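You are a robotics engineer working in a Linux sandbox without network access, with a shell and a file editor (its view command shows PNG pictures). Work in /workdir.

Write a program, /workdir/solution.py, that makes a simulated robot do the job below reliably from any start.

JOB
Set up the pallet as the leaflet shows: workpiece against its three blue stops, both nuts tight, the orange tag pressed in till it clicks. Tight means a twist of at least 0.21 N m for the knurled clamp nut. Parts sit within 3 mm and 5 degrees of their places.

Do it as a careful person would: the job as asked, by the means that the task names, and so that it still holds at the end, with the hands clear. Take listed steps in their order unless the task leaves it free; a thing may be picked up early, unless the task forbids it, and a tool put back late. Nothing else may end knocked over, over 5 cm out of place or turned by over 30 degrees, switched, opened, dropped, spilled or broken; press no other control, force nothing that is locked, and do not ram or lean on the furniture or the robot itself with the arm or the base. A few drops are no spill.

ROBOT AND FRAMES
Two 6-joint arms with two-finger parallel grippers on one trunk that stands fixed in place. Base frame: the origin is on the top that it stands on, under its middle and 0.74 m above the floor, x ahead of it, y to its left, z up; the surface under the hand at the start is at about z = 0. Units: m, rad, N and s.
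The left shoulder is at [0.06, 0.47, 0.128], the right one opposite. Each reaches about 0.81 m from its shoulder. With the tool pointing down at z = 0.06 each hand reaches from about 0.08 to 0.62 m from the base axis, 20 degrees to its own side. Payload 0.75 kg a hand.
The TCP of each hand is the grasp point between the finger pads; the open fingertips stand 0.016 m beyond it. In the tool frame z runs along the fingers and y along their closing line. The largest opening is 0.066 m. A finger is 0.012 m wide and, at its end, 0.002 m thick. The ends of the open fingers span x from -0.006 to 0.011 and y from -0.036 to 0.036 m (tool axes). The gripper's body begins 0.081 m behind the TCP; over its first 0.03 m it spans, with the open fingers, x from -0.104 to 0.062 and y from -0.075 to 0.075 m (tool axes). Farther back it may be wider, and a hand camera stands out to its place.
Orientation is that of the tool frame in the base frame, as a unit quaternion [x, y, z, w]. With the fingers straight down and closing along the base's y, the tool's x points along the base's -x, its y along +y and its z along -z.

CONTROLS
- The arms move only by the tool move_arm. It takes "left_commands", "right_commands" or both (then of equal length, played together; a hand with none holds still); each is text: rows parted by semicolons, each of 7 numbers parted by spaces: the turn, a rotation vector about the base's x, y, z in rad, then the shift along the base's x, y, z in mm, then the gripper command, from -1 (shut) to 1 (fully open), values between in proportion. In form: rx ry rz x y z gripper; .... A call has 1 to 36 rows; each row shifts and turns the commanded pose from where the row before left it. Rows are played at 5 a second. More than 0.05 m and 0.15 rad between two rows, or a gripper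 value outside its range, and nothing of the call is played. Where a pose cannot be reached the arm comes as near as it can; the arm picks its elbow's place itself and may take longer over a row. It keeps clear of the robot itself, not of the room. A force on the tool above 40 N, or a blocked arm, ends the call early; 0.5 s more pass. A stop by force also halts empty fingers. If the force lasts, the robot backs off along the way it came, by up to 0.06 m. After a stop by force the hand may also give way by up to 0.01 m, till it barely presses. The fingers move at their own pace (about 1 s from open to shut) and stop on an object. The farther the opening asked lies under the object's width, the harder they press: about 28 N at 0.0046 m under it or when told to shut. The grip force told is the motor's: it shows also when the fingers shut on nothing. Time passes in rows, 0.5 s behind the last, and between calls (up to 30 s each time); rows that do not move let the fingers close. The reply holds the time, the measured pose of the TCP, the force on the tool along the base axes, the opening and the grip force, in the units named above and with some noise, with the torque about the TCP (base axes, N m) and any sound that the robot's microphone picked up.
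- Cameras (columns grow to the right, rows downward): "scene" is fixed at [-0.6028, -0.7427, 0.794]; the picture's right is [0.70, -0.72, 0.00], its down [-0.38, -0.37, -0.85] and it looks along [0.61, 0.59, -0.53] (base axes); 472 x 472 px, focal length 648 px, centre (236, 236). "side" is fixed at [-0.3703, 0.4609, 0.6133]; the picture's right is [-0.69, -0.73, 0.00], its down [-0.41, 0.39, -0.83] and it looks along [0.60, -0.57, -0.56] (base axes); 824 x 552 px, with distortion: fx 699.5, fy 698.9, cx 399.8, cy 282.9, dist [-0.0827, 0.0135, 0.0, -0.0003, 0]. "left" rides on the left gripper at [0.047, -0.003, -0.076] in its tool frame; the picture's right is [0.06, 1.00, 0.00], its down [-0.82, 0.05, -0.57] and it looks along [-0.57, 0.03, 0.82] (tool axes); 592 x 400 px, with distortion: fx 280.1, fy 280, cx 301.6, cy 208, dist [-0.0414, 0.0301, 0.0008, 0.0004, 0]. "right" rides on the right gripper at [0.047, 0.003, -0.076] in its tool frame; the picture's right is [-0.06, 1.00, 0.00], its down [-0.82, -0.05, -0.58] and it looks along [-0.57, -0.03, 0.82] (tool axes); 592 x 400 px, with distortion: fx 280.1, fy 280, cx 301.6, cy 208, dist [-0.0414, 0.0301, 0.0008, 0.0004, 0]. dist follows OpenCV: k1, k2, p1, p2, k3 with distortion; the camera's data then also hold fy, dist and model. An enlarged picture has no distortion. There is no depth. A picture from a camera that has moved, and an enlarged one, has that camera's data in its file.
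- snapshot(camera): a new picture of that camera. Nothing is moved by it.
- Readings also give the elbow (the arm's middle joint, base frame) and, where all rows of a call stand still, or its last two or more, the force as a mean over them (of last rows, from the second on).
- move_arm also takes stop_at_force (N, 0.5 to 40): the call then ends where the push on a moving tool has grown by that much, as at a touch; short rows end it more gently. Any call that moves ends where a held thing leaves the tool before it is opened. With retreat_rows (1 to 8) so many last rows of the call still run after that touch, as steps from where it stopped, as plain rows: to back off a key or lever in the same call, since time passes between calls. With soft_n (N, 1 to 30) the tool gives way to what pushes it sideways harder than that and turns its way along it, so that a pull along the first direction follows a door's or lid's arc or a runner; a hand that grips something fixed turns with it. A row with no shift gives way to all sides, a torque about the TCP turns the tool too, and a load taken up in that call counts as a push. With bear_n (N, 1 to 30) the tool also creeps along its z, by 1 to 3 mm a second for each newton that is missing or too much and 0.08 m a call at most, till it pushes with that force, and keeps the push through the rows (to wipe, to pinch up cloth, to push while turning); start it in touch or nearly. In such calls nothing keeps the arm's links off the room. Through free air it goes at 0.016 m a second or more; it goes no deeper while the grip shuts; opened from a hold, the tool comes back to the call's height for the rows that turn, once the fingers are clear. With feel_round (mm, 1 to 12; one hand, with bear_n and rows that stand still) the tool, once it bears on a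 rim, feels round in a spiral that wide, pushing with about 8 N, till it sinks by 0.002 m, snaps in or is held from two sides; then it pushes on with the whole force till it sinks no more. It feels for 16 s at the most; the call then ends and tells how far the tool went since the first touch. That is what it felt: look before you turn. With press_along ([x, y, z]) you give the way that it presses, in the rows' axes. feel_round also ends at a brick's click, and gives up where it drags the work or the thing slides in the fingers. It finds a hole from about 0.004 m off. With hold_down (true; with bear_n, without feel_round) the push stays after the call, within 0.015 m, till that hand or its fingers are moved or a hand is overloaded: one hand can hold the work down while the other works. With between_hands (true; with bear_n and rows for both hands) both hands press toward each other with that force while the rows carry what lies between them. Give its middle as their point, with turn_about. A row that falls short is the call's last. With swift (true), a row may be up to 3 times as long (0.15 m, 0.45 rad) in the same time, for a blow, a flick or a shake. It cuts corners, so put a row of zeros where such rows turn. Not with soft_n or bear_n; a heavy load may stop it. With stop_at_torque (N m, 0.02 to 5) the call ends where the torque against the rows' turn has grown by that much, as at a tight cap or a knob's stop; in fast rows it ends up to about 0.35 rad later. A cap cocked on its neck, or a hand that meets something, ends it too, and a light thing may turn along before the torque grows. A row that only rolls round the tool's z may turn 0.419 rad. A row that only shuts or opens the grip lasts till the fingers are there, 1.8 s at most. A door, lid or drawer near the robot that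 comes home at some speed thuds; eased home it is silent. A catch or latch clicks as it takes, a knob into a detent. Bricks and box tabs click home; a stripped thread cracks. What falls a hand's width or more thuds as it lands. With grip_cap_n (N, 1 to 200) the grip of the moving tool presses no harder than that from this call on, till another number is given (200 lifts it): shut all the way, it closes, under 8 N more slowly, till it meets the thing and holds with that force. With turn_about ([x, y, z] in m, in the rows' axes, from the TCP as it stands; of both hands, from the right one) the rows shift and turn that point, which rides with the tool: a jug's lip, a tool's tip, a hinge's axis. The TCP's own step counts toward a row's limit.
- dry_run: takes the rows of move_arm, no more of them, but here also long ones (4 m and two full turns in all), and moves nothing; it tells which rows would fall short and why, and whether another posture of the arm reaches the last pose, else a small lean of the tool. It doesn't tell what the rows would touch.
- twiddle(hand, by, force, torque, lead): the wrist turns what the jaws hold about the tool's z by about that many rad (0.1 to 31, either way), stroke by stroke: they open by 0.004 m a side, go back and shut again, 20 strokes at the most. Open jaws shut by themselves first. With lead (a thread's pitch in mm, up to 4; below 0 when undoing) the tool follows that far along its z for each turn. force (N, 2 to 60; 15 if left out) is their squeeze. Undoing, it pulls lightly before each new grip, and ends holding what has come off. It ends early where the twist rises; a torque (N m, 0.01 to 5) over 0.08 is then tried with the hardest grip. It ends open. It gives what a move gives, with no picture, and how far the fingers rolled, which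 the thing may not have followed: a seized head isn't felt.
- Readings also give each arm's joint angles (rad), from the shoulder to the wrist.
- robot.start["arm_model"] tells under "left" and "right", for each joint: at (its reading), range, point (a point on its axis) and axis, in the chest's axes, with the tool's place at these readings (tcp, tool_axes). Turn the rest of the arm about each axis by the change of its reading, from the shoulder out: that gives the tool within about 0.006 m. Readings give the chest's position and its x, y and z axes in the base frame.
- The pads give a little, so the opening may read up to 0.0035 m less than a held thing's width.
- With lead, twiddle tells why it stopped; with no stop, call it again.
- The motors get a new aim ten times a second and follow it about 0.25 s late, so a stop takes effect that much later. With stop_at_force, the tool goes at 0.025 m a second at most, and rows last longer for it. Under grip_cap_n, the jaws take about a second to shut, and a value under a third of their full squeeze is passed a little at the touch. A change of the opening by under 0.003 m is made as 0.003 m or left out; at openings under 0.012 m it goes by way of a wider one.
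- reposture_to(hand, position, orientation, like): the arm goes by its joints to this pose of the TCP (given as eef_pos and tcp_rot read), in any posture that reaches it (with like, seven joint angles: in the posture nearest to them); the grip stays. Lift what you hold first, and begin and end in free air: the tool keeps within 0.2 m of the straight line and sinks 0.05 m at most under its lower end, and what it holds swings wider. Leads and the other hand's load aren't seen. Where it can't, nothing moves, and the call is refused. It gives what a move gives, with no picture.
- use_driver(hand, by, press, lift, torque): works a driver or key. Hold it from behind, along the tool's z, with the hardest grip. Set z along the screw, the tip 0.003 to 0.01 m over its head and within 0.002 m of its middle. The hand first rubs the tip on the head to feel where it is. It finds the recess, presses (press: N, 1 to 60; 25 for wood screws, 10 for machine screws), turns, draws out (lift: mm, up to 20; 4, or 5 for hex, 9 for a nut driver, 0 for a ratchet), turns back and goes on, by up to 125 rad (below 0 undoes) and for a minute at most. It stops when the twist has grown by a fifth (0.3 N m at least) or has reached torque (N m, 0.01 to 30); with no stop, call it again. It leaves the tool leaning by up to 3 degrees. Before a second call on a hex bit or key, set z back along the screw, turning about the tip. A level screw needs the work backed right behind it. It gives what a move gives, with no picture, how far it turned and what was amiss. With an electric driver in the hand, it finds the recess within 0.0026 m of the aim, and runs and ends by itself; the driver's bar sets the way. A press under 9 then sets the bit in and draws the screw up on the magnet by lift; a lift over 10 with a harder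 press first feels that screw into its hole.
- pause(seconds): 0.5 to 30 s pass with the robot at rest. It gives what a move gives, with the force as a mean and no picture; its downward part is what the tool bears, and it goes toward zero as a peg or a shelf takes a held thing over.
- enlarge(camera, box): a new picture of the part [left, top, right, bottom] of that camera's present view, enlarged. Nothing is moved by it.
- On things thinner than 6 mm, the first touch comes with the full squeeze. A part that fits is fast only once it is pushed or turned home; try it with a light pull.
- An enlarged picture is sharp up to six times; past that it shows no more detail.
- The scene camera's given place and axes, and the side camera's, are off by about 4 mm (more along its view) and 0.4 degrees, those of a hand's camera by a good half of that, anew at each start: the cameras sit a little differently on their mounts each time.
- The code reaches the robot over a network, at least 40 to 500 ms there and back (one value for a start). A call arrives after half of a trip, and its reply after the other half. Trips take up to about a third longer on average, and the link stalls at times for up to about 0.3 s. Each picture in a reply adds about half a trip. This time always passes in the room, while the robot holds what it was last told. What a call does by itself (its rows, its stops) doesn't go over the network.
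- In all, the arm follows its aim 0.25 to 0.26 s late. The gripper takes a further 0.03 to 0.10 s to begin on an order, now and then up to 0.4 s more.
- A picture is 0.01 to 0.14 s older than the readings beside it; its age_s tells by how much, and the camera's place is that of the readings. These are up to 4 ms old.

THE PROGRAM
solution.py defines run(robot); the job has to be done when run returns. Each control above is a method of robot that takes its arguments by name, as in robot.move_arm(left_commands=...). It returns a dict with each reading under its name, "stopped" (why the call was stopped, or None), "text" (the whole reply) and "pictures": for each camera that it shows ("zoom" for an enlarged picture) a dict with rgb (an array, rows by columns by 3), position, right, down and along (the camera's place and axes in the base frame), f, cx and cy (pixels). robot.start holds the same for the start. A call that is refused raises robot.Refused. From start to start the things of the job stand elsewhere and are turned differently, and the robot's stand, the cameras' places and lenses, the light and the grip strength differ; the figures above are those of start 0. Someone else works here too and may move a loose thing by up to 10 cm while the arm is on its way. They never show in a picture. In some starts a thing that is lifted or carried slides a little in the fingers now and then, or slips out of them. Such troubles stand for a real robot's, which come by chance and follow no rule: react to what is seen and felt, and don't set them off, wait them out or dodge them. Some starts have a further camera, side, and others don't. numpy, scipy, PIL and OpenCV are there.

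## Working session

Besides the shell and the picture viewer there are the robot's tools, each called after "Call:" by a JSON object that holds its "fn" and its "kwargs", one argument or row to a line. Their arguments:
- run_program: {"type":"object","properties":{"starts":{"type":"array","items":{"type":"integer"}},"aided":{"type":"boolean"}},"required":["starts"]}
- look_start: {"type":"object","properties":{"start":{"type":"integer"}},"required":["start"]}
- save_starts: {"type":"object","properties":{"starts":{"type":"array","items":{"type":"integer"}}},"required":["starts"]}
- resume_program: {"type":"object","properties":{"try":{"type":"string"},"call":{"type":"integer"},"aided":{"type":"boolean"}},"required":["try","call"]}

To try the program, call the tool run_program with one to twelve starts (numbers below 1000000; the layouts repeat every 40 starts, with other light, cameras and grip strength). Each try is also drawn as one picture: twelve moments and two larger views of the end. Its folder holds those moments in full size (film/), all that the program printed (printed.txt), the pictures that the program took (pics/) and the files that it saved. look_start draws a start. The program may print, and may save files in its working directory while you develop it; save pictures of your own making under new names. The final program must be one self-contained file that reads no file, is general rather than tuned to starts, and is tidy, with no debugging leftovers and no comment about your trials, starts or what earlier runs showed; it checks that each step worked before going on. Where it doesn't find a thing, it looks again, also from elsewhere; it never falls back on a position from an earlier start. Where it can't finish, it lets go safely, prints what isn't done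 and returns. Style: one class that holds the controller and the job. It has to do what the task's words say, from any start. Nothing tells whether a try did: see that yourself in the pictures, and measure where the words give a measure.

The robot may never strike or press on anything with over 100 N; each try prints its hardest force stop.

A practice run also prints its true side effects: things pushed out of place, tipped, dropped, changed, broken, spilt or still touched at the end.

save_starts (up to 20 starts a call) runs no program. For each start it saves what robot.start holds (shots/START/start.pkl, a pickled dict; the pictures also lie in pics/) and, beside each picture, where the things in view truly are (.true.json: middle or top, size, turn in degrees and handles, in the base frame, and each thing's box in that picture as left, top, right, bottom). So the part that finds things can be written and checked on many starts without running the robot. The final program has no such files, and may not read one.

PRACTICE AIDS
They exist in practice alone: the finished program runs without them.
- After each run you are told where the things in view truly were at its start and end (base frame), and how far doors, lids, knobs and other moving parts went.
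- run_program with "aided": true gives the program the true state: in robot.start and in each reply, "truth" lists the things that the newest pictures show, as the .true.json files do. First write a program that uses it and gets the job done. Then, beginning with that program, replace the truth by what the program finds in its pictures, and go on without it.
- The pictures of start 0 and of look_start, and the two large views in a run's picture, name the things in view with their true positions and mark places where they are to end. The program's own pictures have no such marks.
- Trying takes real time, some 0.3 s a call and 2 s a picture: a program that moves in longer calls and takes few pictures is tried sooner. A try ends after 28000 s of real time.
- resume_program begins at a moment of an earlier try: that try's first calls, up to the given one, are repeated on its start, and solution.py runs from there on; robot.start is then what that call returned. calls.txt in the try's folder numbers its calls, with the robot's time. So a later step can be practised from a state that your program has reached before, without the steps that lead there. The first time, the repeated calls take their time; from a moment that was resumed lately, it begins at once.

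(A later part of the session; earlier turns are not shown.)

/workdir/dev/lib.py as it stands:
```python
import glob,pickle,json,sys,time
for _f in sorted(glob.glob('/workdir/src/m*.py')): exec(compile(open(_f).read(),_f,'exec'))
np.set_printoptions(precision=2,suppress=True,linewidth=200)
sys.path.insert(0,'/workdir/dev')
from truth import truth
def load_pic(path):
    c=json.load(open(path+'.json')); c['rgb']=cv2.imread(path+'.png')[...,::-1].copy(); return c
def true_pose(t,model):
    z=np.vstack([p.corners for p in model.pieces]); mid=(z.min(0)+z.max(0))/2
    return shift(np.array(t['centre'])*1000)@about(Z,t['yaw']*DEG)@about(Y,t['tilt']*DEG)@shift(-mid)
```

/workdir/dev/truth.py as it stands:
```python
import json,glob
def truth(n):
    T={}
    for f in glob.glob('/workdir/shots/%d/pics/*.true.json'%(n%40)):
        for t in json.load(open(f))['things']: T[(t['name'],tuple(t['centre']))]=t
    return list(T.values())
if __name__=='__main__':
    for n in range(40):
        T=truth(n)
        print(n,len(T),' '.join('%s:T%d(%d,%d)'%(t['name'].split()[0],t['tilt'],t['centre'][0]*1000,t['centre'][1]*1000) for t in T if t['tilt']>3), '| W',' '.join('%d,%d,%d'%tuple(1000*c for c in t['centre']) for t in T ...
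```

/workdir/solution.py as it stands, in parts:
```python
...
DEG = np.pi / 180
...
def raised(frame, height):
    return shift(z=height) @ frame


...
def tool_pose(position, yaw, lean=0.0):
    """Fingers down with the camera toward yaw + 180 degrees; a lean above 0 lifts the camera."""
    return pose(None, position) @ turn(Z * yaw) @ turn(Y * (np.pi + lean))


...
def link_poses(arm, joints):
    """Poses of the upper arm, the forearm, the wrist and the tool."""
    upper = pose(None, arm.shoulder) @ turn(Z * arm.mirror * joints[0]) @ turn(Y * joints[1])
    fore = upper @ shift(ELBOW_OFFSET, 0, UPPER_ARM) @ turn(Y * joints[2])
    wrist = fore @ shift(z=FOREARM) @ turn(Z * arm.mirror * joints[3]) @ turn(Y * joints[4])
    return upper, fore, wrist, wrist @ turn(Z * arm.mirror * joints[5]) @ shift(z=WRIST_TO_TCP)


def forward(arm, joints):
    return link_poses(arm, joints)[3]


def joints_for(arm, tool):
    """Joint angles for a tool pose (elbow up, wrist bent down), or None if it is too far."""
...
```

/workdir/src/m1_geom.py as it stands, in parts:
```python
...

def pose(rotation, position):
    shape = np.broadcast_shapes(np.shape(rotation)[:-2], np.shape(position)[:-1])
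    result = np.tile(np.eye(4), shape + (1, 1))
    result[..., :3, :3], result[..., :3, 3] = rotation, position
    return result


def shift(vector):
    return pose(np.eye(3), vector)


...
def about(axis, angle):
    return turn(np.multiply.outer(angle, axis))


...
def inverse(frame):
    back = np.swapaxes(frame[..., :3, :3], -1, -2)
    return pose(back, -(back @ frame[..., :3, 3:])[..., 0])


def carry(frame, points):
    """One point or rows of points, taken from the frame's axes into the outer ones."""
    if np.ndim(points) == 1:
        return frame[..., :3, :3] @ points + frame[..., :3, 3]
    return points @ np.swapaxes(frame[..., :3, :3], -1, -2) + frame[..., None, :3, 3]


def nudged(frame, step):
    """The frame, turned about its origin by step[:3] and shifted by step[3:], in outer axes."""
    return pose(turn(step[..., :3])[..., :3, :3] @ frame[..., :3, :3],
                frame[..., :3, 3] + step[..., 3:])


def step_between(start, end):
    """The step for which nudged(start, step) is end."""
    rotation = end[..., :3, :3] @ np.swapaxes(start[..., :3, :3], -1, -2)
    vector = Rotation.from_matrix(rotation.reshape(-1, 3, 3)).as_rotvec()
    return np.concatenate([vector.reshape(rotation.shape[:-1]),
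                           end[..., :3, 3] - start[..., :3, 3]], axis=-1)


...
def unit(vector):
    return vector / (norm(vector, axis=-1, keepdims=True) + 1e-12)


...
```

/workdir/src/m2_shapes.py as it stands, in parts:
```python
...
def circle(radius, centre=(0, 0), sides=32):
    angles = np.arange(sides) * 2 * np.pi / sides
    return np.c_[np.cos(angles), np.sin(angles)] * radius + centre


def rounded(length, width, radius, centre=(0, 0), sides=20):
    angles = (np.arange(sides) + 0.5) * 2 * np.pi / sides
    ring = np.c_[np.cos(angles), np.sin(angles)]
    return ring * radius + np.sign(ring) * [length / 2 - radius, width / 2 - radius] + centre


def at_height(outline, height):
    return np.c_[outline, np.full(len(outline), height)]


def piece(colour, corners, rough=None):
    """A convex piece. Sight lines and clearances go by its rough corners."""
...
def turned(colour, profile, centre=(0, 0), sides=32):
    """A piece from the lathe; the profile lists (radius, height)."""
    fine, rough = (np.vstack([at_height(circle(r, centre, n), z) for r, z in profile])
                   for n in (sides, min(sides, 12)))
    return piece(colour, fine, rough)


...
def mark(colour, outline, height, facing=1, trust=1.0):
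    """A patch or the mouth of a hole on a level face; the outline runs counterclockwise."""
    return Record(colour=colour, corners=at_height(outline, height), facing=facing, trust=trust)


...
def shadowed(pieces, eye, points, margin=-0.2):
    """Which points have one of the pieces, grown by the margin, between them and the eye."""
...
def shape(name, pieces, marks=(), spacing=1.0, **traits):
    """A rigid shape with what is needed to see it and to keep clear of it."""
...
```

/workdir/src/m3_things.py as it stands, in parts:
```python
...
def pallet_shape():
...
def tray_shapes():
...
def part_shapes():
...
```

```bash
cd /workdir; cat > src/m4_sight.py <<'E'


# ---------------------------------------------------------------- seeing

TABLE_TINT = np.array([76.0, 100.0, 90.0])
HUES = {TABLE: (178, 230, 0.11), GREEN: (195, 250, 0.46), BLUE: (100, 165, 0.25),
        RED: (338, 380, 0.22), ORANGE: (302, 338, 0.33), CREAM: (260, 320, 0.065),
        BROWN: (255, 302, 0.27)}  # from and to in degrees, and the least saturation


def evidence_table():
    """How much a pixel of each colour (columns) speaks for a surface of each colour (rows)."""
    table = np.full((12, 12), -0.5)
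    table[:, [TABLE, CREAM]] = -1
    np.fill_diagonal(table, 1)
    table[:, HIDDEN] = table[OTHER] = 0
    table[[BLACK, METAL, DIM, DIM], [DIM, DIM, BLACK, METAL]] = 0.5, 0.4, 1, -0.3
    table[[METAL, ORANGE, GREEN], [CREAM, RED, BLACK]] = -0.7, 0, -0.2
    return table


EVIDENCE = evidence_table()


def table_colour(rgb):
    """The colour that the bench has in this picture, or None if little of it shows."""
    red, green, blue = np.moveaxis(cv2.blur(rgb, (5, 5))[::3, ::3].astype(float), -1, 0)
    bench = (green > 1.1 * red) & (green < 1.6 * red) & (green > 45) & (green > 0.92 * blue)
    return np.median(np.c_[red[bench], green[bench], blue[bench]], axis=0) \
        if bench.mean() > 0.02 else None


def colour_labels(rgb):
    level = np.log(np.maximum(rgb, 0) + 12)
    warm, cool, light = level[..., 0] - level[..., 1], level[..., 2] - level[..., 1], level.max(2)
    hue, saturation = (np.degrees(np.arctan2(cool, warm)) - 30) % 360 + 30, np.hypot(warm, cool)
    labels = np.where(light < 4.45, DIM, METAL).astype(np.uint8)
    for colour, (start, end, least) in HUES.items():
        labels[(hue >= start) & (hue < end) & (saturation > least)] = colour
    labels[(light < 4.05) & (saturation < 0.2) & ((labels != TABLE) | (light < 3.8))] = BLACK
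    return labels


def view_of(picture, cast):
    """The picture without distortion and colour cast, with its camera and colour labels."""
    rgb, centre = picture["rgb"].astype(np.float32), np.array([picture["cx"], picture["cy"]]) - 0.5
    if any(picture.get("dist", ())):
        lens, plain = (np.array([[picture["f"], 0, centre[0]], [0, fy, centre[1]], [0, 0, 1]])
                       for fy in (picture["fy"], picture["f"]))
        maps = cv2.initUndistortRectifyMap(lens, np.array(picture["dist"], float), None, plain,
                                           rgb.shape[1::-1], cv2.CV_32FC1)
        rgb = cv2.remap(rgb, *maps, cv2.INTER_CUBIC, borderMode=cv2.BORDER_REPLICATE)
    rgb = cv2.GaussianBlur(rgb / np.float32(cast), (0, 0), 0.7)
    bench = table_colour(rgb)
    rgb *= 1.0 if bench is None else np.clip(TABLE_TINT[1] / bench[1], 0.8, 1.4)
    axes = Rotation.from_matrix(np.array([picture[k] for k in ("right", "down", "along")]).T)
    return Record(pose=pose(axes.as_matrix(), np.array(picture["position"]) * 1000), rgb=rgb,
                  labels=colour_labels(rgb), focal=picture["f"], centre=centre, screens=[])


def project(view, points):
    """Pixels and depths of points."""
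    local = (points - view.pose[:3, 3]) @ view.pose[:3, :3]
    depth = np.maximum(local[..., 2], 1.0)
    return local[..., :2] / depth[..., None] * view.focal + view.centre, depth


def framed(view, pixels, border=0):
    height, width = view.labels.shape
    return ((pixels[..., 0] >= border) & (pixels[..., 0] < width - 1 - border)
            & (pixels[..., 1] >= border) & (pixels[..., 1] < height - 1 - border))


def labels_at(view, labels, points):
    pixels, _ = project(view, points)
    inside = framed(view, pixels)
    index = (pixels * inside[..., None] + 0.5).astype(int)
    return np.where(inside, labels[index[..., 1], index[..., 0]], HIDDEN)


def blank_out(view, labels, thing, pieces=None, border=3):
    """Marks the pixels that the thing covers as telling nothing."""
    for item in thing.model.pieces if pieces is None else pieces:
        pixels, depth = project(view, carry(thing.pose, item.rough))
        if depth.max() > 1:
            hull = cv2.convexHull(np.clip(pixels, -2e4, 2e4).round().astype(np.int32))
            cv2.fillConvexPoly(labels, hull, HIDDEN)
            cv2.polylines(labels, [hull], True, HIDDEN, border)


def hidden(eye, points, things, margin=-0.2):
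    result = np.zeros(len(points), bool)
    for thing in things:
        back = inverse(thing.pose)
        result |= shadowed(thing.model.pieces, carry(back, eye), carry(back, points), margin)
    return result


def match(model, frames, views, labels):
    """For each pose, how many square mm of colour agree with the pictures, less those that
    don't, and how many are in sight at all."""
    points, spots = carry(frames, model.spots.points), model.spots
    score, seen = np.zeros((2, len(frames)))
    for view, picture in zip(views, labels):
        toward = np.einsum("kij,ki->kj", frames[:, :3, :3], view.pose[:3, 3] - frames[:, :3, 3])
        areas = spots.shown[np.argmax(toward @ SIGHT_LINES.T, axis=1)]
        areas = areas * np.where(spots.colours == model.colour, 1.0, model.trim)
        found = labels_at(view, picture, points)
        score += np.sum(areas * EVIDENCE[spots.colours, found], axis=1)
        seen += np.sum(areas * (found != HIDDEN), axis=1)
    return score, seen


def seek(model, guesses, spread, views, labels, rounds=7, crowd=160):
    """The pose near one of the guesses whose colours match best, by ever finer random tries."""
    dice = np.random.default_rng(0)
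    best = np.reshape(guesses, (-1, 4, 4))
    for level in range(rounds):
        parents = best[np.arange(max(crowd, 12 * len(best))) % len(best)]
        tries = np.concatenate([best, nudged(parents, dice.normal(size=(len(parents), 6))
                                             * spread * 0.68 ** level)])
        score = match(model, tries, views, labels)[0]
        best = tries[np.argsort(-score)[:12]]
    return best[0]


def outline(view, thing, others):
    """The points of the thing's outline that the camera can see."""
    edges, eye = thing.model.edges, view.pose[:3, 3]
    toward = carry(inverse(thing.pose), eye) - edges.points
    index = np.nonzero((np.sum(edges.first * toward, axis=1) > 0)
                       != (np.sum(edges.second * toward, axis=1) > 0))[0]
    points = carry(thing.pose, edges.points[index])
    keep = framed(view, project(view, points)[0], 4)
    keep[keep] = ~(hidden(eye, points[keep], others) | hidden(eye, points[keep], view.screens, 1.5))
    index, points, axes = index[keep], points[keep], thing.pose[:3, :3]
    tangents, rays = edges.tangents[index] @ axes.T, unit(points - eye)
    across = np.cross(tangents, rays)
    across *= np.sign(np.sum(across * (edges.outward[index] @ axes.T), axis=1))[:, None]
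    pixels, depth = project(view, points)
    flat = across @ view.pose[:3, :2]
    return Record(points=points, pixels=pixels, normals=unit(flat), colours=edges.colours[index],
                  slopes=across * (view.focal / depth / (norm(flat, axis=1) + 1e-9))[:, None],
                  weights=edges.weights[index] * norm(across, axis=1) * view.focal / depth)


def edge_offsets(view, line, reach):
    """How far out along its normal each outline point finds an edge, and how sure that is."""
    steps = np.arange(-2 * reach - 5, 2 * reach + 6) / 2
    where = (line.pixels[:, None] + line.normals[:, None] * steps[:, None]).astype(np.float32)
    profile = cv2.remap(view.rgb, where, None, cv2.INTER_LINEAR, borderMode=cv2.BORDER_REPLICATE)
    labels = cv2.remap(view.labels, where, None, cv2.INTER_NEAREST, borderValue=HIDDEN)
    alike = np.maximum(EVIDENCE[line.colours[:, None], labels], 0)
    contrast = norm(profile[:, 3:] - profile[:, :-3], axis=2)
    contrast = (contrast[:, 2:-2][:, 1:] + contrast[:, 2:-2][:, :-1]) / 2
    before, peak, after = contrast[:, :-2], contrast[:, 1:-1], contrast[:, 2:]
    merit = (np.sqrt(peak) * (peak >= np.maximum(before, after)) * (0.4 + alike[:, 1:-9])
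             * (1.6 - alike[:, 9:-1]) * np.exp(-(steps[5:-5] / reach) ** 2))
    best = np.arange(len(merit)), merit.argmax(axis=1)
    before, peak, after = before[best], peak[best], after[best]
    fine = np.clip((after - before) / (4 * peak - 2 * before - 2 * after + 1e-6), -0.5, 0.5)
    return steps[5:-5][best[1]] + fine / 2, np.clip((peak - 5) / 20, 0, 1) * (merit[best] > 0)


def stiffness(spread, frame=np.eye(4)):
    """The information matrix for a pose known to the given spreads about and along its axes."""
    axes = np.kron(np.eye(2), frame[:3, :3])
    return axes @ np.diag(1 / np.asarray(spread, float) ** 2) @ axes.T


def fit(views, things, loose, others=(), reaches=(6, 4, 2, 2)):
    """Moves the loose cameras and things, each given with the pose expected and how firmly,
    till the outlines of the things lie on edges. Each thing is told its support: the share of
    its outline that found an edge. Returns the information matrix of the result."""
    slots = {id(item): slice(6 * k, 6 * k + 6) for k, (item, _, _) in enumerate(loose)}
    screens = list(things) + list(others)
    for reach in reaches:
        rows, offsets, weights, owners = [], [], [], []
        for view in views:
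            for number, thing in enumerate(things):
                line = outline(view, thing, screens)
                if len(line.points):
                    offset, sure = edge_offsets(view, line, reach)
                    row = np.zeros((len(offset), 6 * len(loose)))
                    for item, sign in ((thing, 1), (view, -1)):
                        if id(item) in slots:
                            lever = line.points - item.pose[:3, 3]
                            row[:, slots[id(item)]] = sign * np.c_[np.cross(lever, line.slopes),
                                                                   line.slopes]
                    rows.append(row)
                    offsets.append(offset)
                    weights.append(np.c_[line.weights, sure])
                    owners.append(np.full(len(offset), number))
        firm, pull = np.zeros((6 * len(loose),) * 2), np.zeros(6 * len(loose))
        for item, expected, matrix in loose:
            firm[slots[id(item)], slots[id(item)]] = matrix
            pull[slots[id(item)]] = matrix @ step_between(item.pose, expected)
        for thing in things:
            thing.support = thing.shown = 0.0
        if not rows:
            return firm
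        rows, offsets, weights, owners = map(np.concatenate, (rows, offsets, weights, owners))
        step = np.zeros(len(pull))
        for scale in (reach / 2, reach / 3, reach / 4):
            trust = weights.prod(axis=1) / (1 + ((offsets - rows @ step) / scale) ** 2) ** 2
            information = firm + (rows.T * trust) @ rows
            step = np.linalg.solve(information, pull + rows.T @ (trust * offsets))
        for item, _, _ in loose:
            item.pose = nudged(item.pose, step[slots[id(item)]])
    good = weights[:, 0] * (weights[:, 1] > 0.2) * (abs(offsets - rows @ step) < 1)
    for number, thing in enumerate(things):
        thing.shown = weights[owners == number, 0].sum()
        thing.support = good[owners == number].sum() / (thing.shown + 1e-6)
    return information
E
cat >> dev/lib.py <<'E'
def overlay(view,things,others=(),scale=1,box=None,gain=1.3):
    im=np.clip(view.rgb*gain,0,255).astype('u1'); x0,y0,x1,y1=box or (0,0,im.shape[1],im.shape[0])
    im=cv2.resize(im[y0:y1,x0:x1],None,fx=scale,fy=scale,interpolation=cv2.INTER_CUBIC)
    for t in things:
        l=outline(view,t,list(things)+list(others))
        for p in ((l.pixels-[x0,y0]+.5)*scale-.5).round().astype(int):
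            if 0<=p[0]<im.shape[1] and 0<=p[1]<im.shape[0]: im[p[1],p[0]]=(255,0,255)
    return im
def save(im,name='/tmp/a.png'): cv2.imwrite(name,np.ascontiguousarray(im[...,::-1]))
def tile(ims,n):
    h=max(i.shape[0] for i in ims); w=max(i.shape[1] for i in ims); W=np.zeros((h*-(-len(ims)//n),w*n,3),'u1')
    for k,i in enumerate(ims): W[k//n*h:k//n*h+i.shape[0],k%n*w:k%n*w+i.shape[1]]=i
    return W
PAL=np.array([(40,110,80),(220,200,150),(200,200,220),(100,100,110),(0,0,0),(0,60,255),(255,0,0),(0,255,0),(255,128,0),(150,100,0),(255,0,255),(70,0,70)],'u1')
E
cat > dev/dims.py <<'E'
exec(open('/workdir/dev/lib.py').read())
P=pallet_shape(); RK,TR=tray_shapes(); S=part_shapes()
NAME={'aluminium workpiece':'workpiece','strap clamp':'strap','thick washer':'washer'}
d='runs/004_start0/pics/'
c0=load_pic(d+'000_side'); cast=table_colour(c0['rgb'])/TABLE_TINT; cast/=cast[1]
V=[view_of(load_pic(d+'00%d_zoom'%i),cast) for i in (6,7,8)]
T=truth(0); pal=[t for t in T if 'pallet' in t['name']][0]
pallet=Record(model=P,pose=shift([pal['centre'][0]*1000,pal['centre'][1]*1000,20])@about(Z,pal['yaw']*DEG))
v=V[1]; P.trim=1
f=seek(P,pallet.pose,np.array([.01,.01,.01,6,6,6]),[v],[v.labels]); v.pose=pallet.pose@inverse(f)@v.pose
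fit([v],[pallet],[(v,v.pose,stiffness([.02]*3+[20]*3))],reaches=(10,6,4,3,2)); print(pallet.support)
for w in V: w.pose=v.pose
things=[]
for t in T:
    n=NAME.get(t['name'],t['name'])
    if n in S:
        f=true_pose(t,S[n])
        if n=='strap': f=f@about(Z,np.pi/2)
        things.append(Record(model=S[n],pose=f))
things+=[Record(model=S['tag'],pose=shift([152,129,21])),Record(model=RK,pose=shift([175,175,21]))]
for t in things:
    t.model.trim=1; t.pose=seek(t.model,t.pose,np.array([0,0,.003,2,2,0]),V,[w.labels for w in V])
fit(V,things,[(t,t.pose,stiffness([1e-4,1e-4,.02,5,5,.01])) for t in things],[pallet],reaches=(10,6,4,3))
print([(t.model.name,t.pose[:3,3],round(t.support,2)) for t in things])
save(tile([overlay(V[0],things+[pallet],scale=2,box=(100,50,760,530)),overlay(V[1],things+[pallet],scale=2,box=(200,30,480,510))],2)[:,:1900])
E
rm -f /tmp/a.png; python3 dev/dims.py
```

```text
0.5904069431313924
[('rest pad', array([272.46, 135.3 ,  12.  ]), np.float64(0.72)), ('rest pad', array([ 66.32, 179.57,  12.  ]), np.float64(0.71)), ('rest pad', array([ 99.99, 129.1 ,  21.  ]), np.float64(0.77)), ('stop pin', array([270.02, 240.94,  12.  ]), np.float64(0.67)), ('stop pin', array([189.85,  99.9 ,  12.  ]), np.float64(0.58)), ('stop pin', array([ 67.99, 128.54,  12.  ]), np.float64(0.54)), ('heel post', array([235.93, 220.53,  20.5 ]), np.float64(0.67)), ('heel post', array([236.53, 175.12,  20.5 ]), np.float64(0.62)), ('datum ball', array([144.  , 219.82,  21.06]), np.float64(0.55)), ('datum ball', array([144.79, 174.88,  21.06]), np.float64(0.53)), ('workpiece', array([ 225.04, -277.99,   13.  ]), np.float64(0.41)), ('strap', array([ 133.06, -209.82,   13.  ]), np.float64(0.2)), ('washer', array([  70.42, -169.88,   20.5 ]), np.float64(0.45)), ('strap', array([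 127.68, -248.96,   13.  ]), np.float64(0.21)), ('washer', array([  56.32, -270.62,   20.5 ]), np.float64(0.68)), ('tag', array([144.05, 130.43,  21.  ]), np.float64(0.72)), ('pin tray', array([166.76, 176.18,  21.  ]), np.float64(0.44))]
```

View /tmp/a.png

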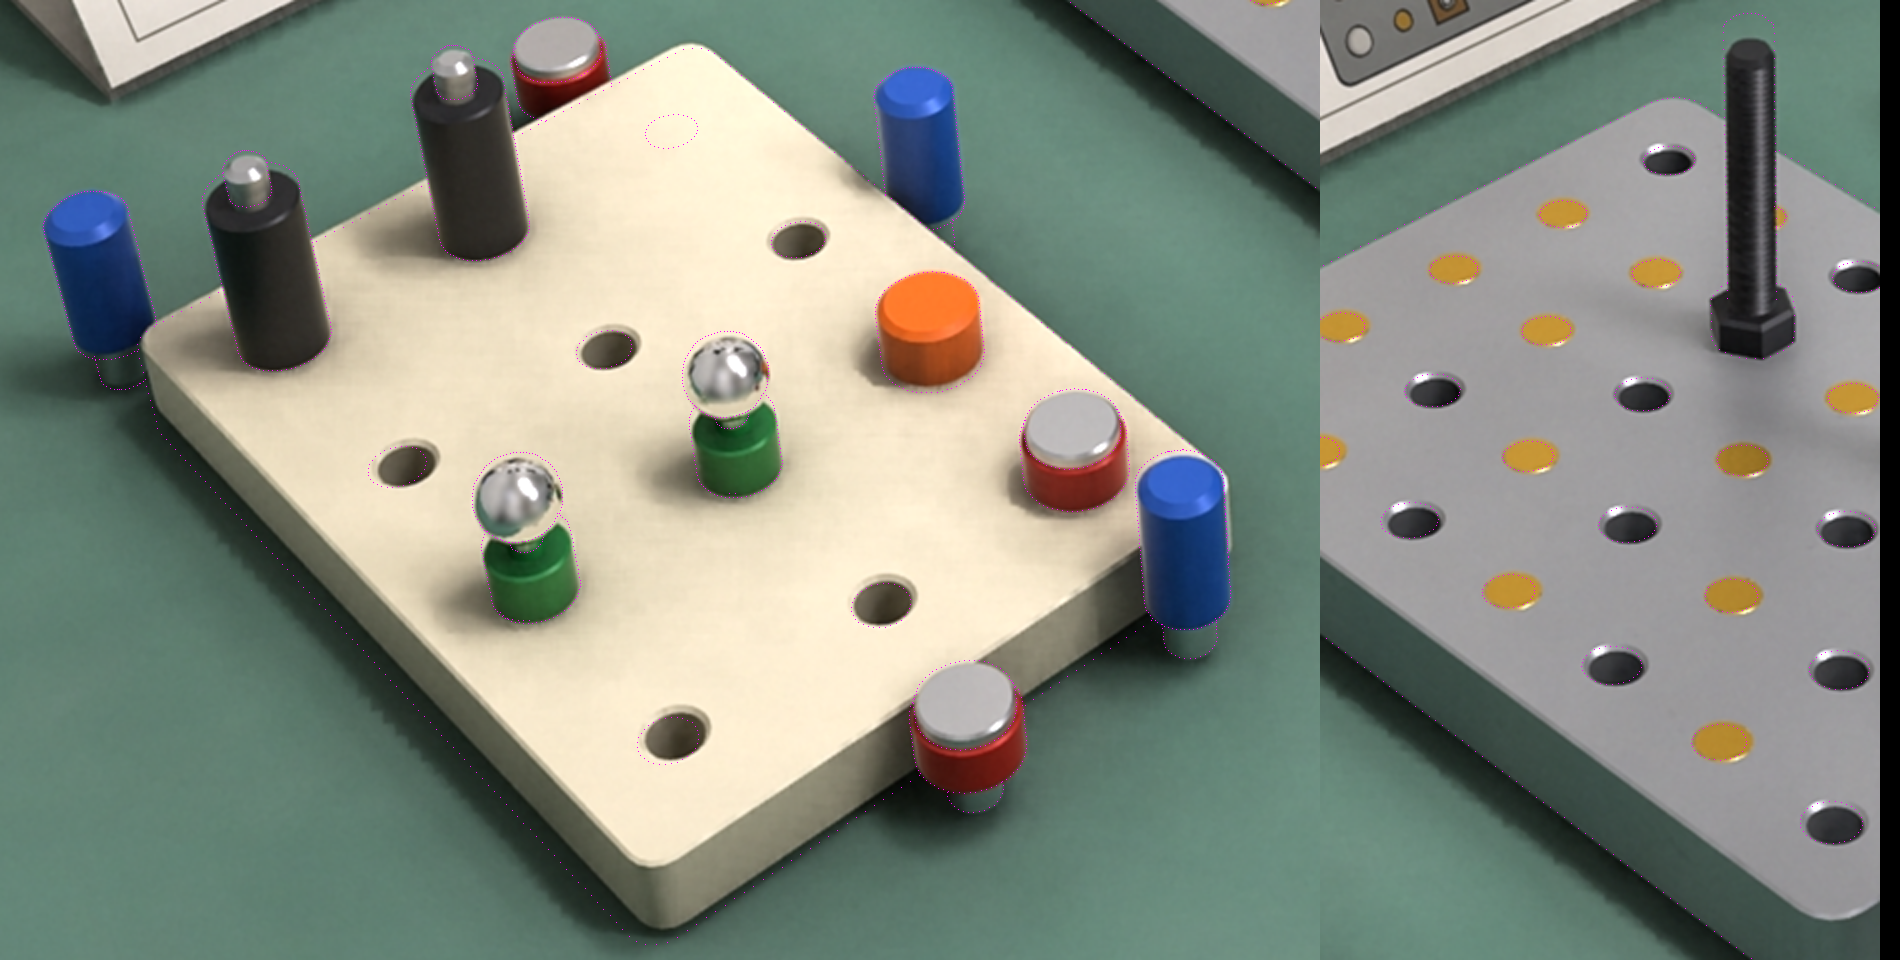

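```bash
cd /workdir; cat > dev/a7.py <<'E'
import pickle,numpy as np,cv2
tiles=[]
for n in [0,1,2,3,4,5,6,7,8,9,10,11,12,13,14,15,16,17]:
    s=pickle.load(open('shots/%d/start.pkl'%n,'rb')); c=s['pictures']['scene']
    xs=np.linspace(.8,-.4,300); ys=np.linspace(.8,-.8,400)
    P=np.stack([*np.meshgrid(xs,ys,indexing='ij'),np.zeros((300,400))],-1)-c['position']
    R=np.array([c['right'],c['down'],c['along']]); p=P@R.T
    im=cv2.remap(c['rgb'],(p[...,0]/p[...,2]*c['f']+c['cx']).astype('f4'),(p[...,1]/p[...,2]*c['f']+c['cy']).astype('f4'),cv2.INTER_CUBIC)
    im=np.clip(im*1.3,0,255).astype('u1').copy()
    for y in(.567,-.567): cv2.line(im,(int((.8-y)/.004),0),(int((.8-y)/.004),300),(255,0,0),1)
    cv2.putText(im,str(n),(3,295),0,.6,(255,255,0),2); tiles.append(im)
cv2.imwrite('/tmp/a.png',np.vstack([np.hstack(tiles[i*4:i*4+4]) for i in range(3)])[...,::-1])
E
rm -f /tmp/a.png; python3 dev/a7.py
```

```text
(no output)
```

View /tmp/a.png

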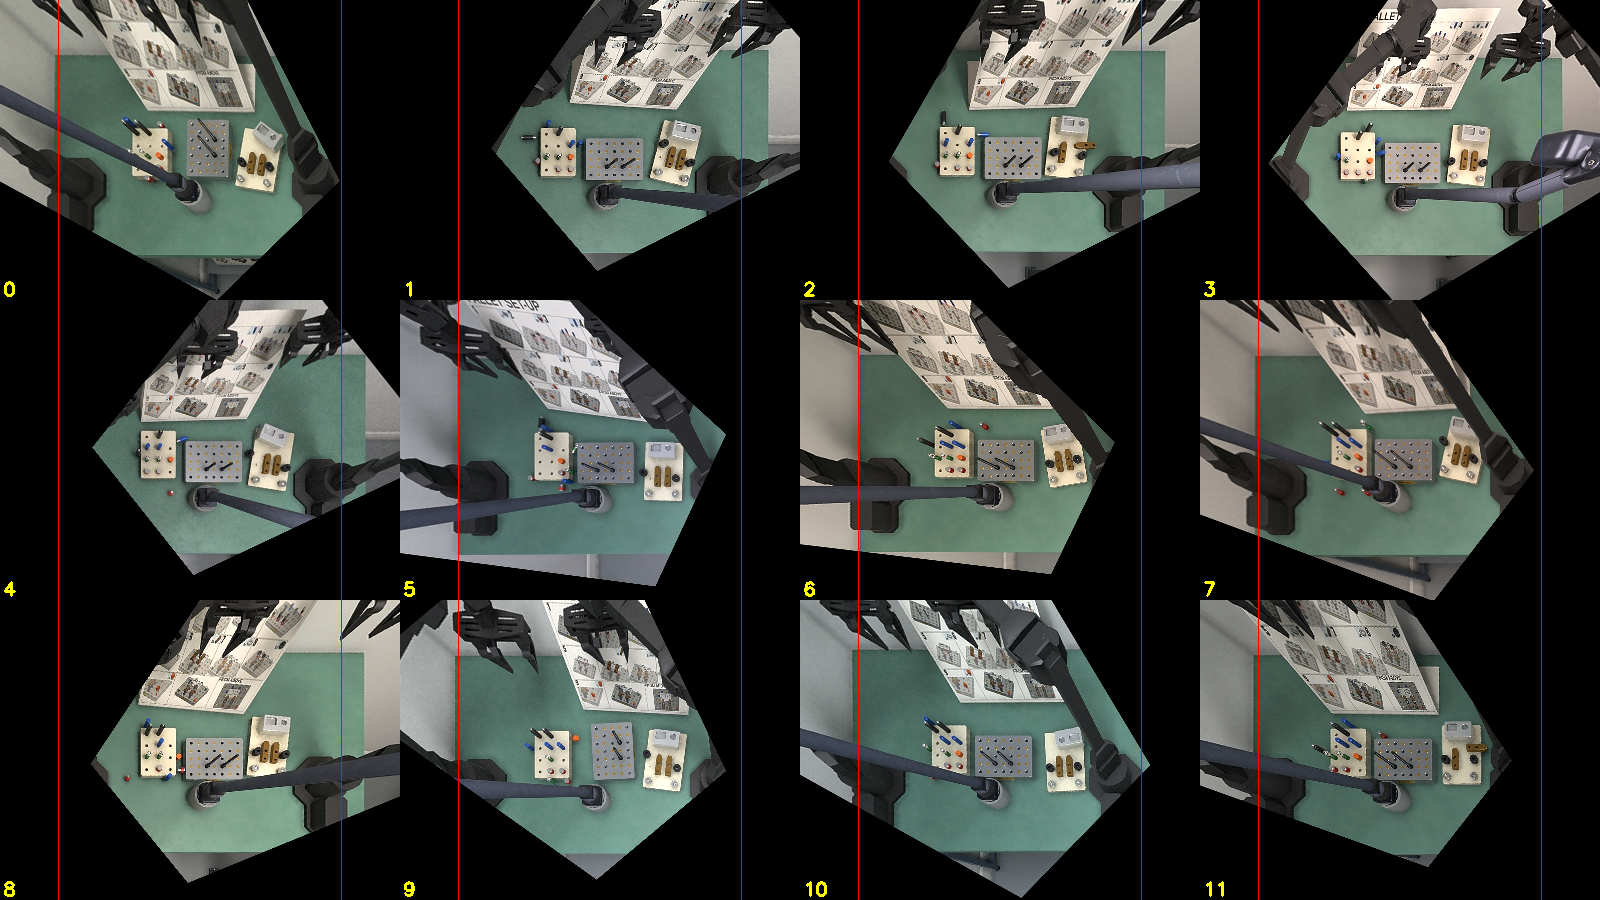

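```bash
cd /workdir; cat > src/m5_room.py <<'E'


# ---------------------------------------------------------------- keeping clear

FINGERTIP = np.array([3.5, 0.0, 16.0])
FULL_GAP = 66.0
SIDE_WALL, BACK_WALL = 560.0, 570.0
JOINT_LIMITS = np.array([[-2.0, -1.2, 0.5, -2.4, 0.35, -2.9], [2.9, 1.15, 2.8, 2.4, 2.1, 2.9]])


@lru_cache(maxsize=None)
def hand_shape(gap):
    """The gripper in its tool frame; the first four pieces are the fingers."""
    fingers = []
    for side in (-1, 1):
        blade = [(x, side * (gap / 2 + y), FINGERTIP[2] - s) for s in (0, 60)
                 for x in (-1.6 - 0.43 * s, 8.7 + 0.17 * s) for y in (0.093 * s, 1.7 + 0.44 * s)]
        fingers += [piece(OTHER, blade),
                    box(OTHER, (-32, 27), side * (gap / 2 + np.array([5, 28])), (-75, -42))]
    return shape("hand", fingers + [
        box(OTHER, (-35, 35), (-76, 76), (-102, -75)), box(OTHER, (35, 62), (-16, 16), (-100, -70)),
        box(OTHER, (-108, -35), (-22, 22), (-140, -86)),
        box(OTHER, (-38, 38), (-38, 38), (-200, -102))], spacing=0)


def mast_thing():
    pole = np.vstack([at_height(circle(26, centre, 8), z)
                      for centre, z in (((0, 0), 80), ((-170, 0), 600))])
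    return Record(pose=np.eye(4), model=shape("mast", [
        turned(OTHER, [(52, 0), (52, 45), (40, 95)]), piece(OTHER, pole)], spacing=0))


def leaflet_shape():
    """The easel, from the middle of its foot, and the strip of bare bench before it."""
    easel = piece(METAL, [(x, y, z) for x, z in ((0, 0), (125, 255), (190, 0)) for y in (-220, 220)])
    strip = mark(TABLE, rounded(24, 60, 1, (-14, 0)), 0)
    strips = [Record(**{**vars(strip), "corners": strip.corners + Y * y})
              for y in range(-180, 181, 30)]
    return shape("leaflet", [easel], strips, 10.0, colour=METAL, trim=1.0)


def distance_to(pieces, points):
    """A lower bound on how far the points are from the pieces; below zero inside."""
    return np.min([(points @ item.planes[:, :3].T + item.planes[:, 3]).max(axis=-1)
                   for item in pieces], axis=0)


def clearance(model, frames, things, enough=25.0):
    """For each pose of the shape, its least distance from the things, up to what is enough."""
    frames = np.reshape(frames, (-1, 4, 4))
    least = np.full(len(frames), enough)
    for thing in things:
        relative = inverse(thing.pose) @ frames
        for solid, points, seen_from in ((model, thing.model.points, inverse(relative)),
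                                         (thing.model, model.points, relative)):
            for item in solid.pieces:
                other = thing.model if solid is model else model
                centre = carry(inverse(seen_from), item.centre)
                near = (distance_to(other.pieces, centre) < item.radius + least) & (least > 0)
                if near.any():
                    close = points[norm(points - centre[near].mean(axis=0), axis=1) < item.radius
                                   + enough + np.ptp(centre[near], axis=0).sum()]
                    if len(close):
                        gaps = distance_to([item], carry(seen_from[near], close)).min(axis=1)
                        least[near] = np.minimum(least[near], gaps)
    return least


def link_points(arm, joints):
    """Points along the middle of the upper arm and the forearm."""
    upper, fore, _, _ = link_poses(arm, joints)
    return np.concatenate([carry(upper, np.array([(0, 0, 150), (20, 0, 300), (60, 0, 300)])),
                           carry(fore, np.outer(np.arange(60, 301, 40), Z))], axis=-2)


def within_reach(arm, joints):
    links = link_points(arm, joints)
    return (np.all((joints > JOINT_LIMITS[0]) & (joints < JOINT_LIMITS[1]), axis=-1)
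            & (links[..., 1].max(axis=-1) < SIDE_WALL - 42)
            & (links[..., 0].max(axis=-1) < BACK_WALL - 50) & (links[..., 2].min(axis=-1) > 110))


def straight(start, end, count):
    """Poses evenly spread from one to the other, both included."""
    return nudged(start, np.outer(np.linspace(0, 1, count), step_between(start, end)))
E
cat > dev/t_data.py <<'E'

import pickle
JOINT_PLAY = np.array([6.5, 10.0, 10.0, 4.0, 2.5, 4.5]) * 1e-3
class Dev:
    def __init__(s,robot):
        s.robot=robot; s.log=[]; s.arms=[]
        for name,m in(('left',-1),('right',1)):
            a=Record(name=name,mirror=m,shoulder=np.array([60,-m*470.,128]),grip=66.,edges=np.array([-JOINT_PLAY,JOINT_PLAY])*.8)
            s.arms.append(a)
        s.read(robot.start)
        for a in s.arms:
            a.command=a.reading; c=view_of(robot.start['pictures'][a.name],np.ones(3)); a.mount=inverse(a.reading)@c.pose
        s.room=[mast_thing(),Record(model=leaflet_shape(),pose=shift([315,0,0])@np.diag([1,1,1,1.])),Record(model=leaflet_shape(),pose=shift([315,80,0])),Record(model=leaflet_shape(),pose=shift([315,-60,0]))]
    def read(s,r):
        s.r=r
        for a in s.arms:
            a.reading=pose(forward(a,np.delete(r[a.name+'_joint angles'],2))[:3,:3],np.array(r[a.name+'_eef_pos'])*1000); a.joints=joints_for(a,a.reading)
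    def ok(s,a,T):
        q=joints_for(a,T); ok=within_reach(a,q); H=hand_shape(66)
        ok&=carry(T,H.points)[...,2].min(-1)>115
        other=[Record(model=H,pose=b.reading) for b in s.arms if b is not a]
        ok[ok]=(clearance(H,T[ok],s.room+other,40)>30)
        for t in s.room: ok&=distance_to(t.model.pieces,carry(inverse(t.pose),link_points(a,q))).min(-1)>60
        return ok
    def play(s,a,path,tag,ease=(.5,.2,.06)):
        T=forward(a,path); d=step_between(T[:-1],T[1:]); c=np.r_[0,np.cumsum(np.maximum(norm(d[:,:3],axis=1)/.125,norm(d[:,3:],axis=1)/40))]
        w=[1]*int(np.ceil(c[-1]-sum(ease)))+list(ease); w=np.cumsum(w)/np.sum(w)
        Q=np.array([np.interp(w*c[-1],c,path[:,j]) for j in range(6)]).T
        q=a.joints; q0=q; off=joints_for(a,a.command)-q; rows=[]; way=np.zeros(6); mark=q.copy()
        for qn in Q:
            mv=abs(qn-mark)>.0008; way=np.where(mv,np.sign(qn-mark),way); mark=np.where(mv,qn,mark)
            off=np.where(way>0,a.edges[1],np.where(way<0,a.edges[0],off))
            st=step_between(a.command,forward(a,qn+off)); st/=max(1,norm(st[:3])/.149,norm(st[3:])/49); a.command=nudged(a.command,st)
            rows.append(' '.join('%.6f'%v for v in np.r_[st,a.grip/33-1]))
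        for i in range(0,len(rows),36):
            s.read(s.robot.move_arm(**{a.name+'_commands':';'.join(rows[i:i+36])}))
            if s.r['stopped']: print(s.r['stopped']); a.command=a.reading; return
        off=joints_for(a,a.command)-a.joints
        s.log.append(('move',dict(h=a.name,tag=tag,q0=q0,q1=a.joints,goal=path[-1],off=off,way=way,edges=a.edges.copy(),err=step_between(T[-1],a.reading),t=s.r['clock'])))
        for j in range(6):
            if way[j]:
                k=int(way[j]>0)
                if (a.joints[j]-q0[j])*way[j]>.0007 or abs(path[:,j]-q0[j]).max()>.02:
                    a.edges[k,j]=off[j]; a.edges[1-k,j]=.5*a.edges[1-k,j]+.5*(off[j]-way[j]*1.7*JOINT_PLAY[j])
                else: a.edges[k,j]=off[j]+way[j]*.001
    def go(s,a,T,fine=0):
        q=joints_for(a,T)
        for lift in(0,40,80,120):
            A,B=(joints_for(a,raised(t,lift)) for t in(a.reading,T))
            path=np.vstack([np.linspace(a.joints,A,4),np.linspace(A,B,20),np.linspace(B,q,4)])
            if s.ok(a,forward(a,path[4:-4])).all(): break
        else: return False
        s.play(a,path,'big')
        for k in range(fine): s.play(a,np.linspace(a.joints,q,3),'fine%d'%k,ease=(1,))
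        return True
    def snap(s,a,tag,box=None):
        r=s.robot.enlarge(camera=a.name,box=box) if box else s.robot.snapshot(camera=a.name)
        s.log.append(('pic',dict(h=a.name,tag=tag,pic=r['pictures']['zoom' if box else a.name],joints=a.joints,reading=a.reading,box=box)))
    def aim(s,a,target,yaw,slant,dist):
        d=np.stack([np.sin(slant)*np.cos(yaw),np.sin(slant)*np.sin(yaw),-np.cos(slant)],-1)
        T=tool_pose(target-d*dist[...,None],yaw,18*DEG-slant); return T@shift(-a.mount[:3,3])
    def tour(s,a,T,n,tag,rng,fine=0,zoom=False):
        T=T[s.ok(a,T)]; Q=joints_for(a,T); pick=[rng.integers(len(T))]
        while len(pick)<n: pick.append(np.argmax(norm((Q[:,None]-Q[pick])*[3,3,3,1.5,1.5,1],axis=2).min(1)*rng.uniform(.7,1,len(T))))
        pick=sorted(pick,key=lambda i:Q[i,5]*np.sign(-a.joints[5]))
        for i in pick:
            if s.go(a,T[i],fine):
                s.snap(a,tag)
                if zoom: s.snap(a,tag+'z',[200,30,400,165])
def run(robot):
    s=Dev(robot); rng=np.random.default_rng(int(abs(robot.start['left_eef_pos'][0])*1e4)); L,R=s.arms; U=lambda a,b:rng.uniform(a,b,1500)
    home={'left':tool_pose([240,290,240],-80*DEG),'right':tool_pose([220,-340,240],80*DEG)}
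    print(s.go(R,home['right']))
    for a,c in((L,[165,175,20]),(R,[150,-255,15])):
        T=s.aim(a,np.c_[U(-70,70),U(-50,50),U(0,0)]+c,U(-np.pi,np.pi),U(30,48)*DEG,U(210,260)); s.tour(a,T,6,'tray',rng,fine=3,zoom=True)
        T=s.aim(a,np.c_[U(-50,50),U(-70,70),U(0,0)]+[160,-40,20],U(-np.pi,np.pi),U(0,55)*DEG,U(200,300)); s.tour(a,T,12,'pallet',rng)
        print(s.go(a,home[a.name]))
    pickle.dump(s.log,open('log.pkl','wb'))
E
cat > dev/mk.sh <<'E'
#!/bin/bash
# usage: mk.sh extra.py ...   -> solution.py
cd /workdir; cat src/m*.py "$@" > solution.py; python3 -c "import ast;ast.parse(open('solution.py').read())"
E
chmod +x dev/mk.sh; dev/mk.sh dev/t_data.py
cat > /tmp/s.py <<'E'
exec(open('/workdir/solution.py').read())
import os,time; os.chdir('/tmp')
class Fake:
    def __init__(s):
        s.start=pickle.load(open('/workdir/shots/1/start.pkl','rb')); s.r=dict(s.start); s.n=0
        s.A={n:Record(mirror=m,shoulder=np.array([60,-m*470.,128])) for n,m in(('left',-1),('right',1))}
        s.T={n:forward(s.A[n],np.delete(s.r[n+'_joint angles'],2)) for n in s.A}
    def move_arm(s,**k):
        for n in s.A:
            if n+'_commands' in k:
                for row in k[n+'_commands'].split(';'): s.T[n]=nudged(s.T[n],np.array(row.split(),float)[:6]); s.n+=1
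                s.r[n+'_eef_pos']=s.T[n][:3,3]/1000; s.r[n+'_joint angles']=np.insert(joints_for(s.A[n],s.T[n]),2,0)
        s.r['stopped']=None; return dict(s.r)
    def snapshot(s,camera): print(camera,s.T[camera][:3,3].round(),joints_for(s.A[camera],s.T[camera]).round(2),s.n); return s.start
    def enlarge(s,camera,box): return {'pictures':{'zoom':0}}
t=time.time(); run(Fake()); print(time.time()-t)
E
python3 /tmp/s.py
```

```text
True
left [144.  47. 148.] [ 1.46  0.57  1.08 -0.2   1.91  2.69] 35
left [175. 170. 139.] [ 1.29  0.06  1.82 -0.13  1.48  2.65] 44
left [ 35. 199. 144.] [ 1.98 -0.23  2.18 -0.46  1.28  1.85] 63
left [226. 194. 166.] [ 0.87 -0.08  1.9   0.26  1.37 -1.81] 89
left [169.  90. 156.] [ 1.24  0.4   1.3   0.11  1.82 -2.86] 107
left [107.  11. 150.] [ 1.51  0.21  1.58 -0.11  1.11 -2.73] 115
left [204. -17. 217.] [ 1.34  0.46  0.97 -0.14  1.59 -2.33] 123
left [194. -43. 179.] [ 1.25  0.79  0.51  0.17  1.91 -1.97] 130
left [236. 178. 158.] [ 0.7  -0.2   2.16  0.7   1.02 -1.51] 144
left [220.   5. 156.] [ 1.18  0.33  1.37  0.15  1.24 -0.69] 151
left [181.  17. 221.] [ 1.33  0.61  0.7  -0.05  2.04 -0.25] 158
left [135.  68. 145.] [ 1.36 -0.13  2.14  0.13  0.51 -0.19] 168
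left [152.  -4. 132.] [ 1.44  0.2   1.69 -0.21  0.85  0.47] 174
left [ 40. 115. 158.] [ 1.94 -0.11  2.06 -0.66  1.09  1.53] 185
True
right [ 188. -224.  146.] [ 0.96 -0.17  2.05  0.19  1.36 -2.12] 221
right [ 120. -405.  142.] [-0.55 -1.16  2.67  0.46  1.78 -1.85] 240
right [ 188. -341.  151.] [ 0.38 -0.86  2.57  0.41  1.16 -1.03] 248
right [ 120. -355.  136.] [ 1.35 -1.07  2.64 -0.18  1.26  0.55] 258
right [  -9. -303.  142.] [ 2.44 -0.45  2.38 -0.43  1.46  2.16] 268
right [ 210. -132.  166.] [ 1.22  0.26  1.47 -0.12  1.73  2.77] 289
right [104. -58. 195.] [ 1.47  0.2   1.42 -0.01  1.53  2.82] 295
right [ 96.  44. 183.] [ 1.52  0.77  0.53 -0.06  1.97  2.72] 300
right [ 193. -124.  168.] [ 1.13 -0.08  1.9   0.16  1.11  2.53] 308
right [  75. -132.  133.] [ 1.88 -0.11  2.16 -0.73  1.07  1.71] 330
right [ 121. -105.  147.] [ 1.42  0.05  1.79 -0.02  1.27  0.64] 340
right [147. -19. 147.] [1.36 0.56 1.05 0.05 1.79 0.2 ] 347
right [ 144. -189.  156.] [ 1.22 -0.52  2.41  0.15  0.7  -0.27] 357
right [ 247. -143.  211.] [ 1.02  0.05  1.57  0.07  1.5  -1.28] 368
right [ 196. -200.  164.] [ 0.83 -0.27  2.14  0.46  1.16 -1.41] 374
right [143.  -8. 187.] [ 1.51  0.39  1.19 -0.28  1.58 -1.51] 386
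right [270. -29. 168.] [ 0.95  0.49  1.13  0.44  1.59 -1.74] 395
right [190. -16. 207.] [ 1.26  0.63  0.72  0.08  2.02 -2.79] 409
True
3.5221071243286133
```

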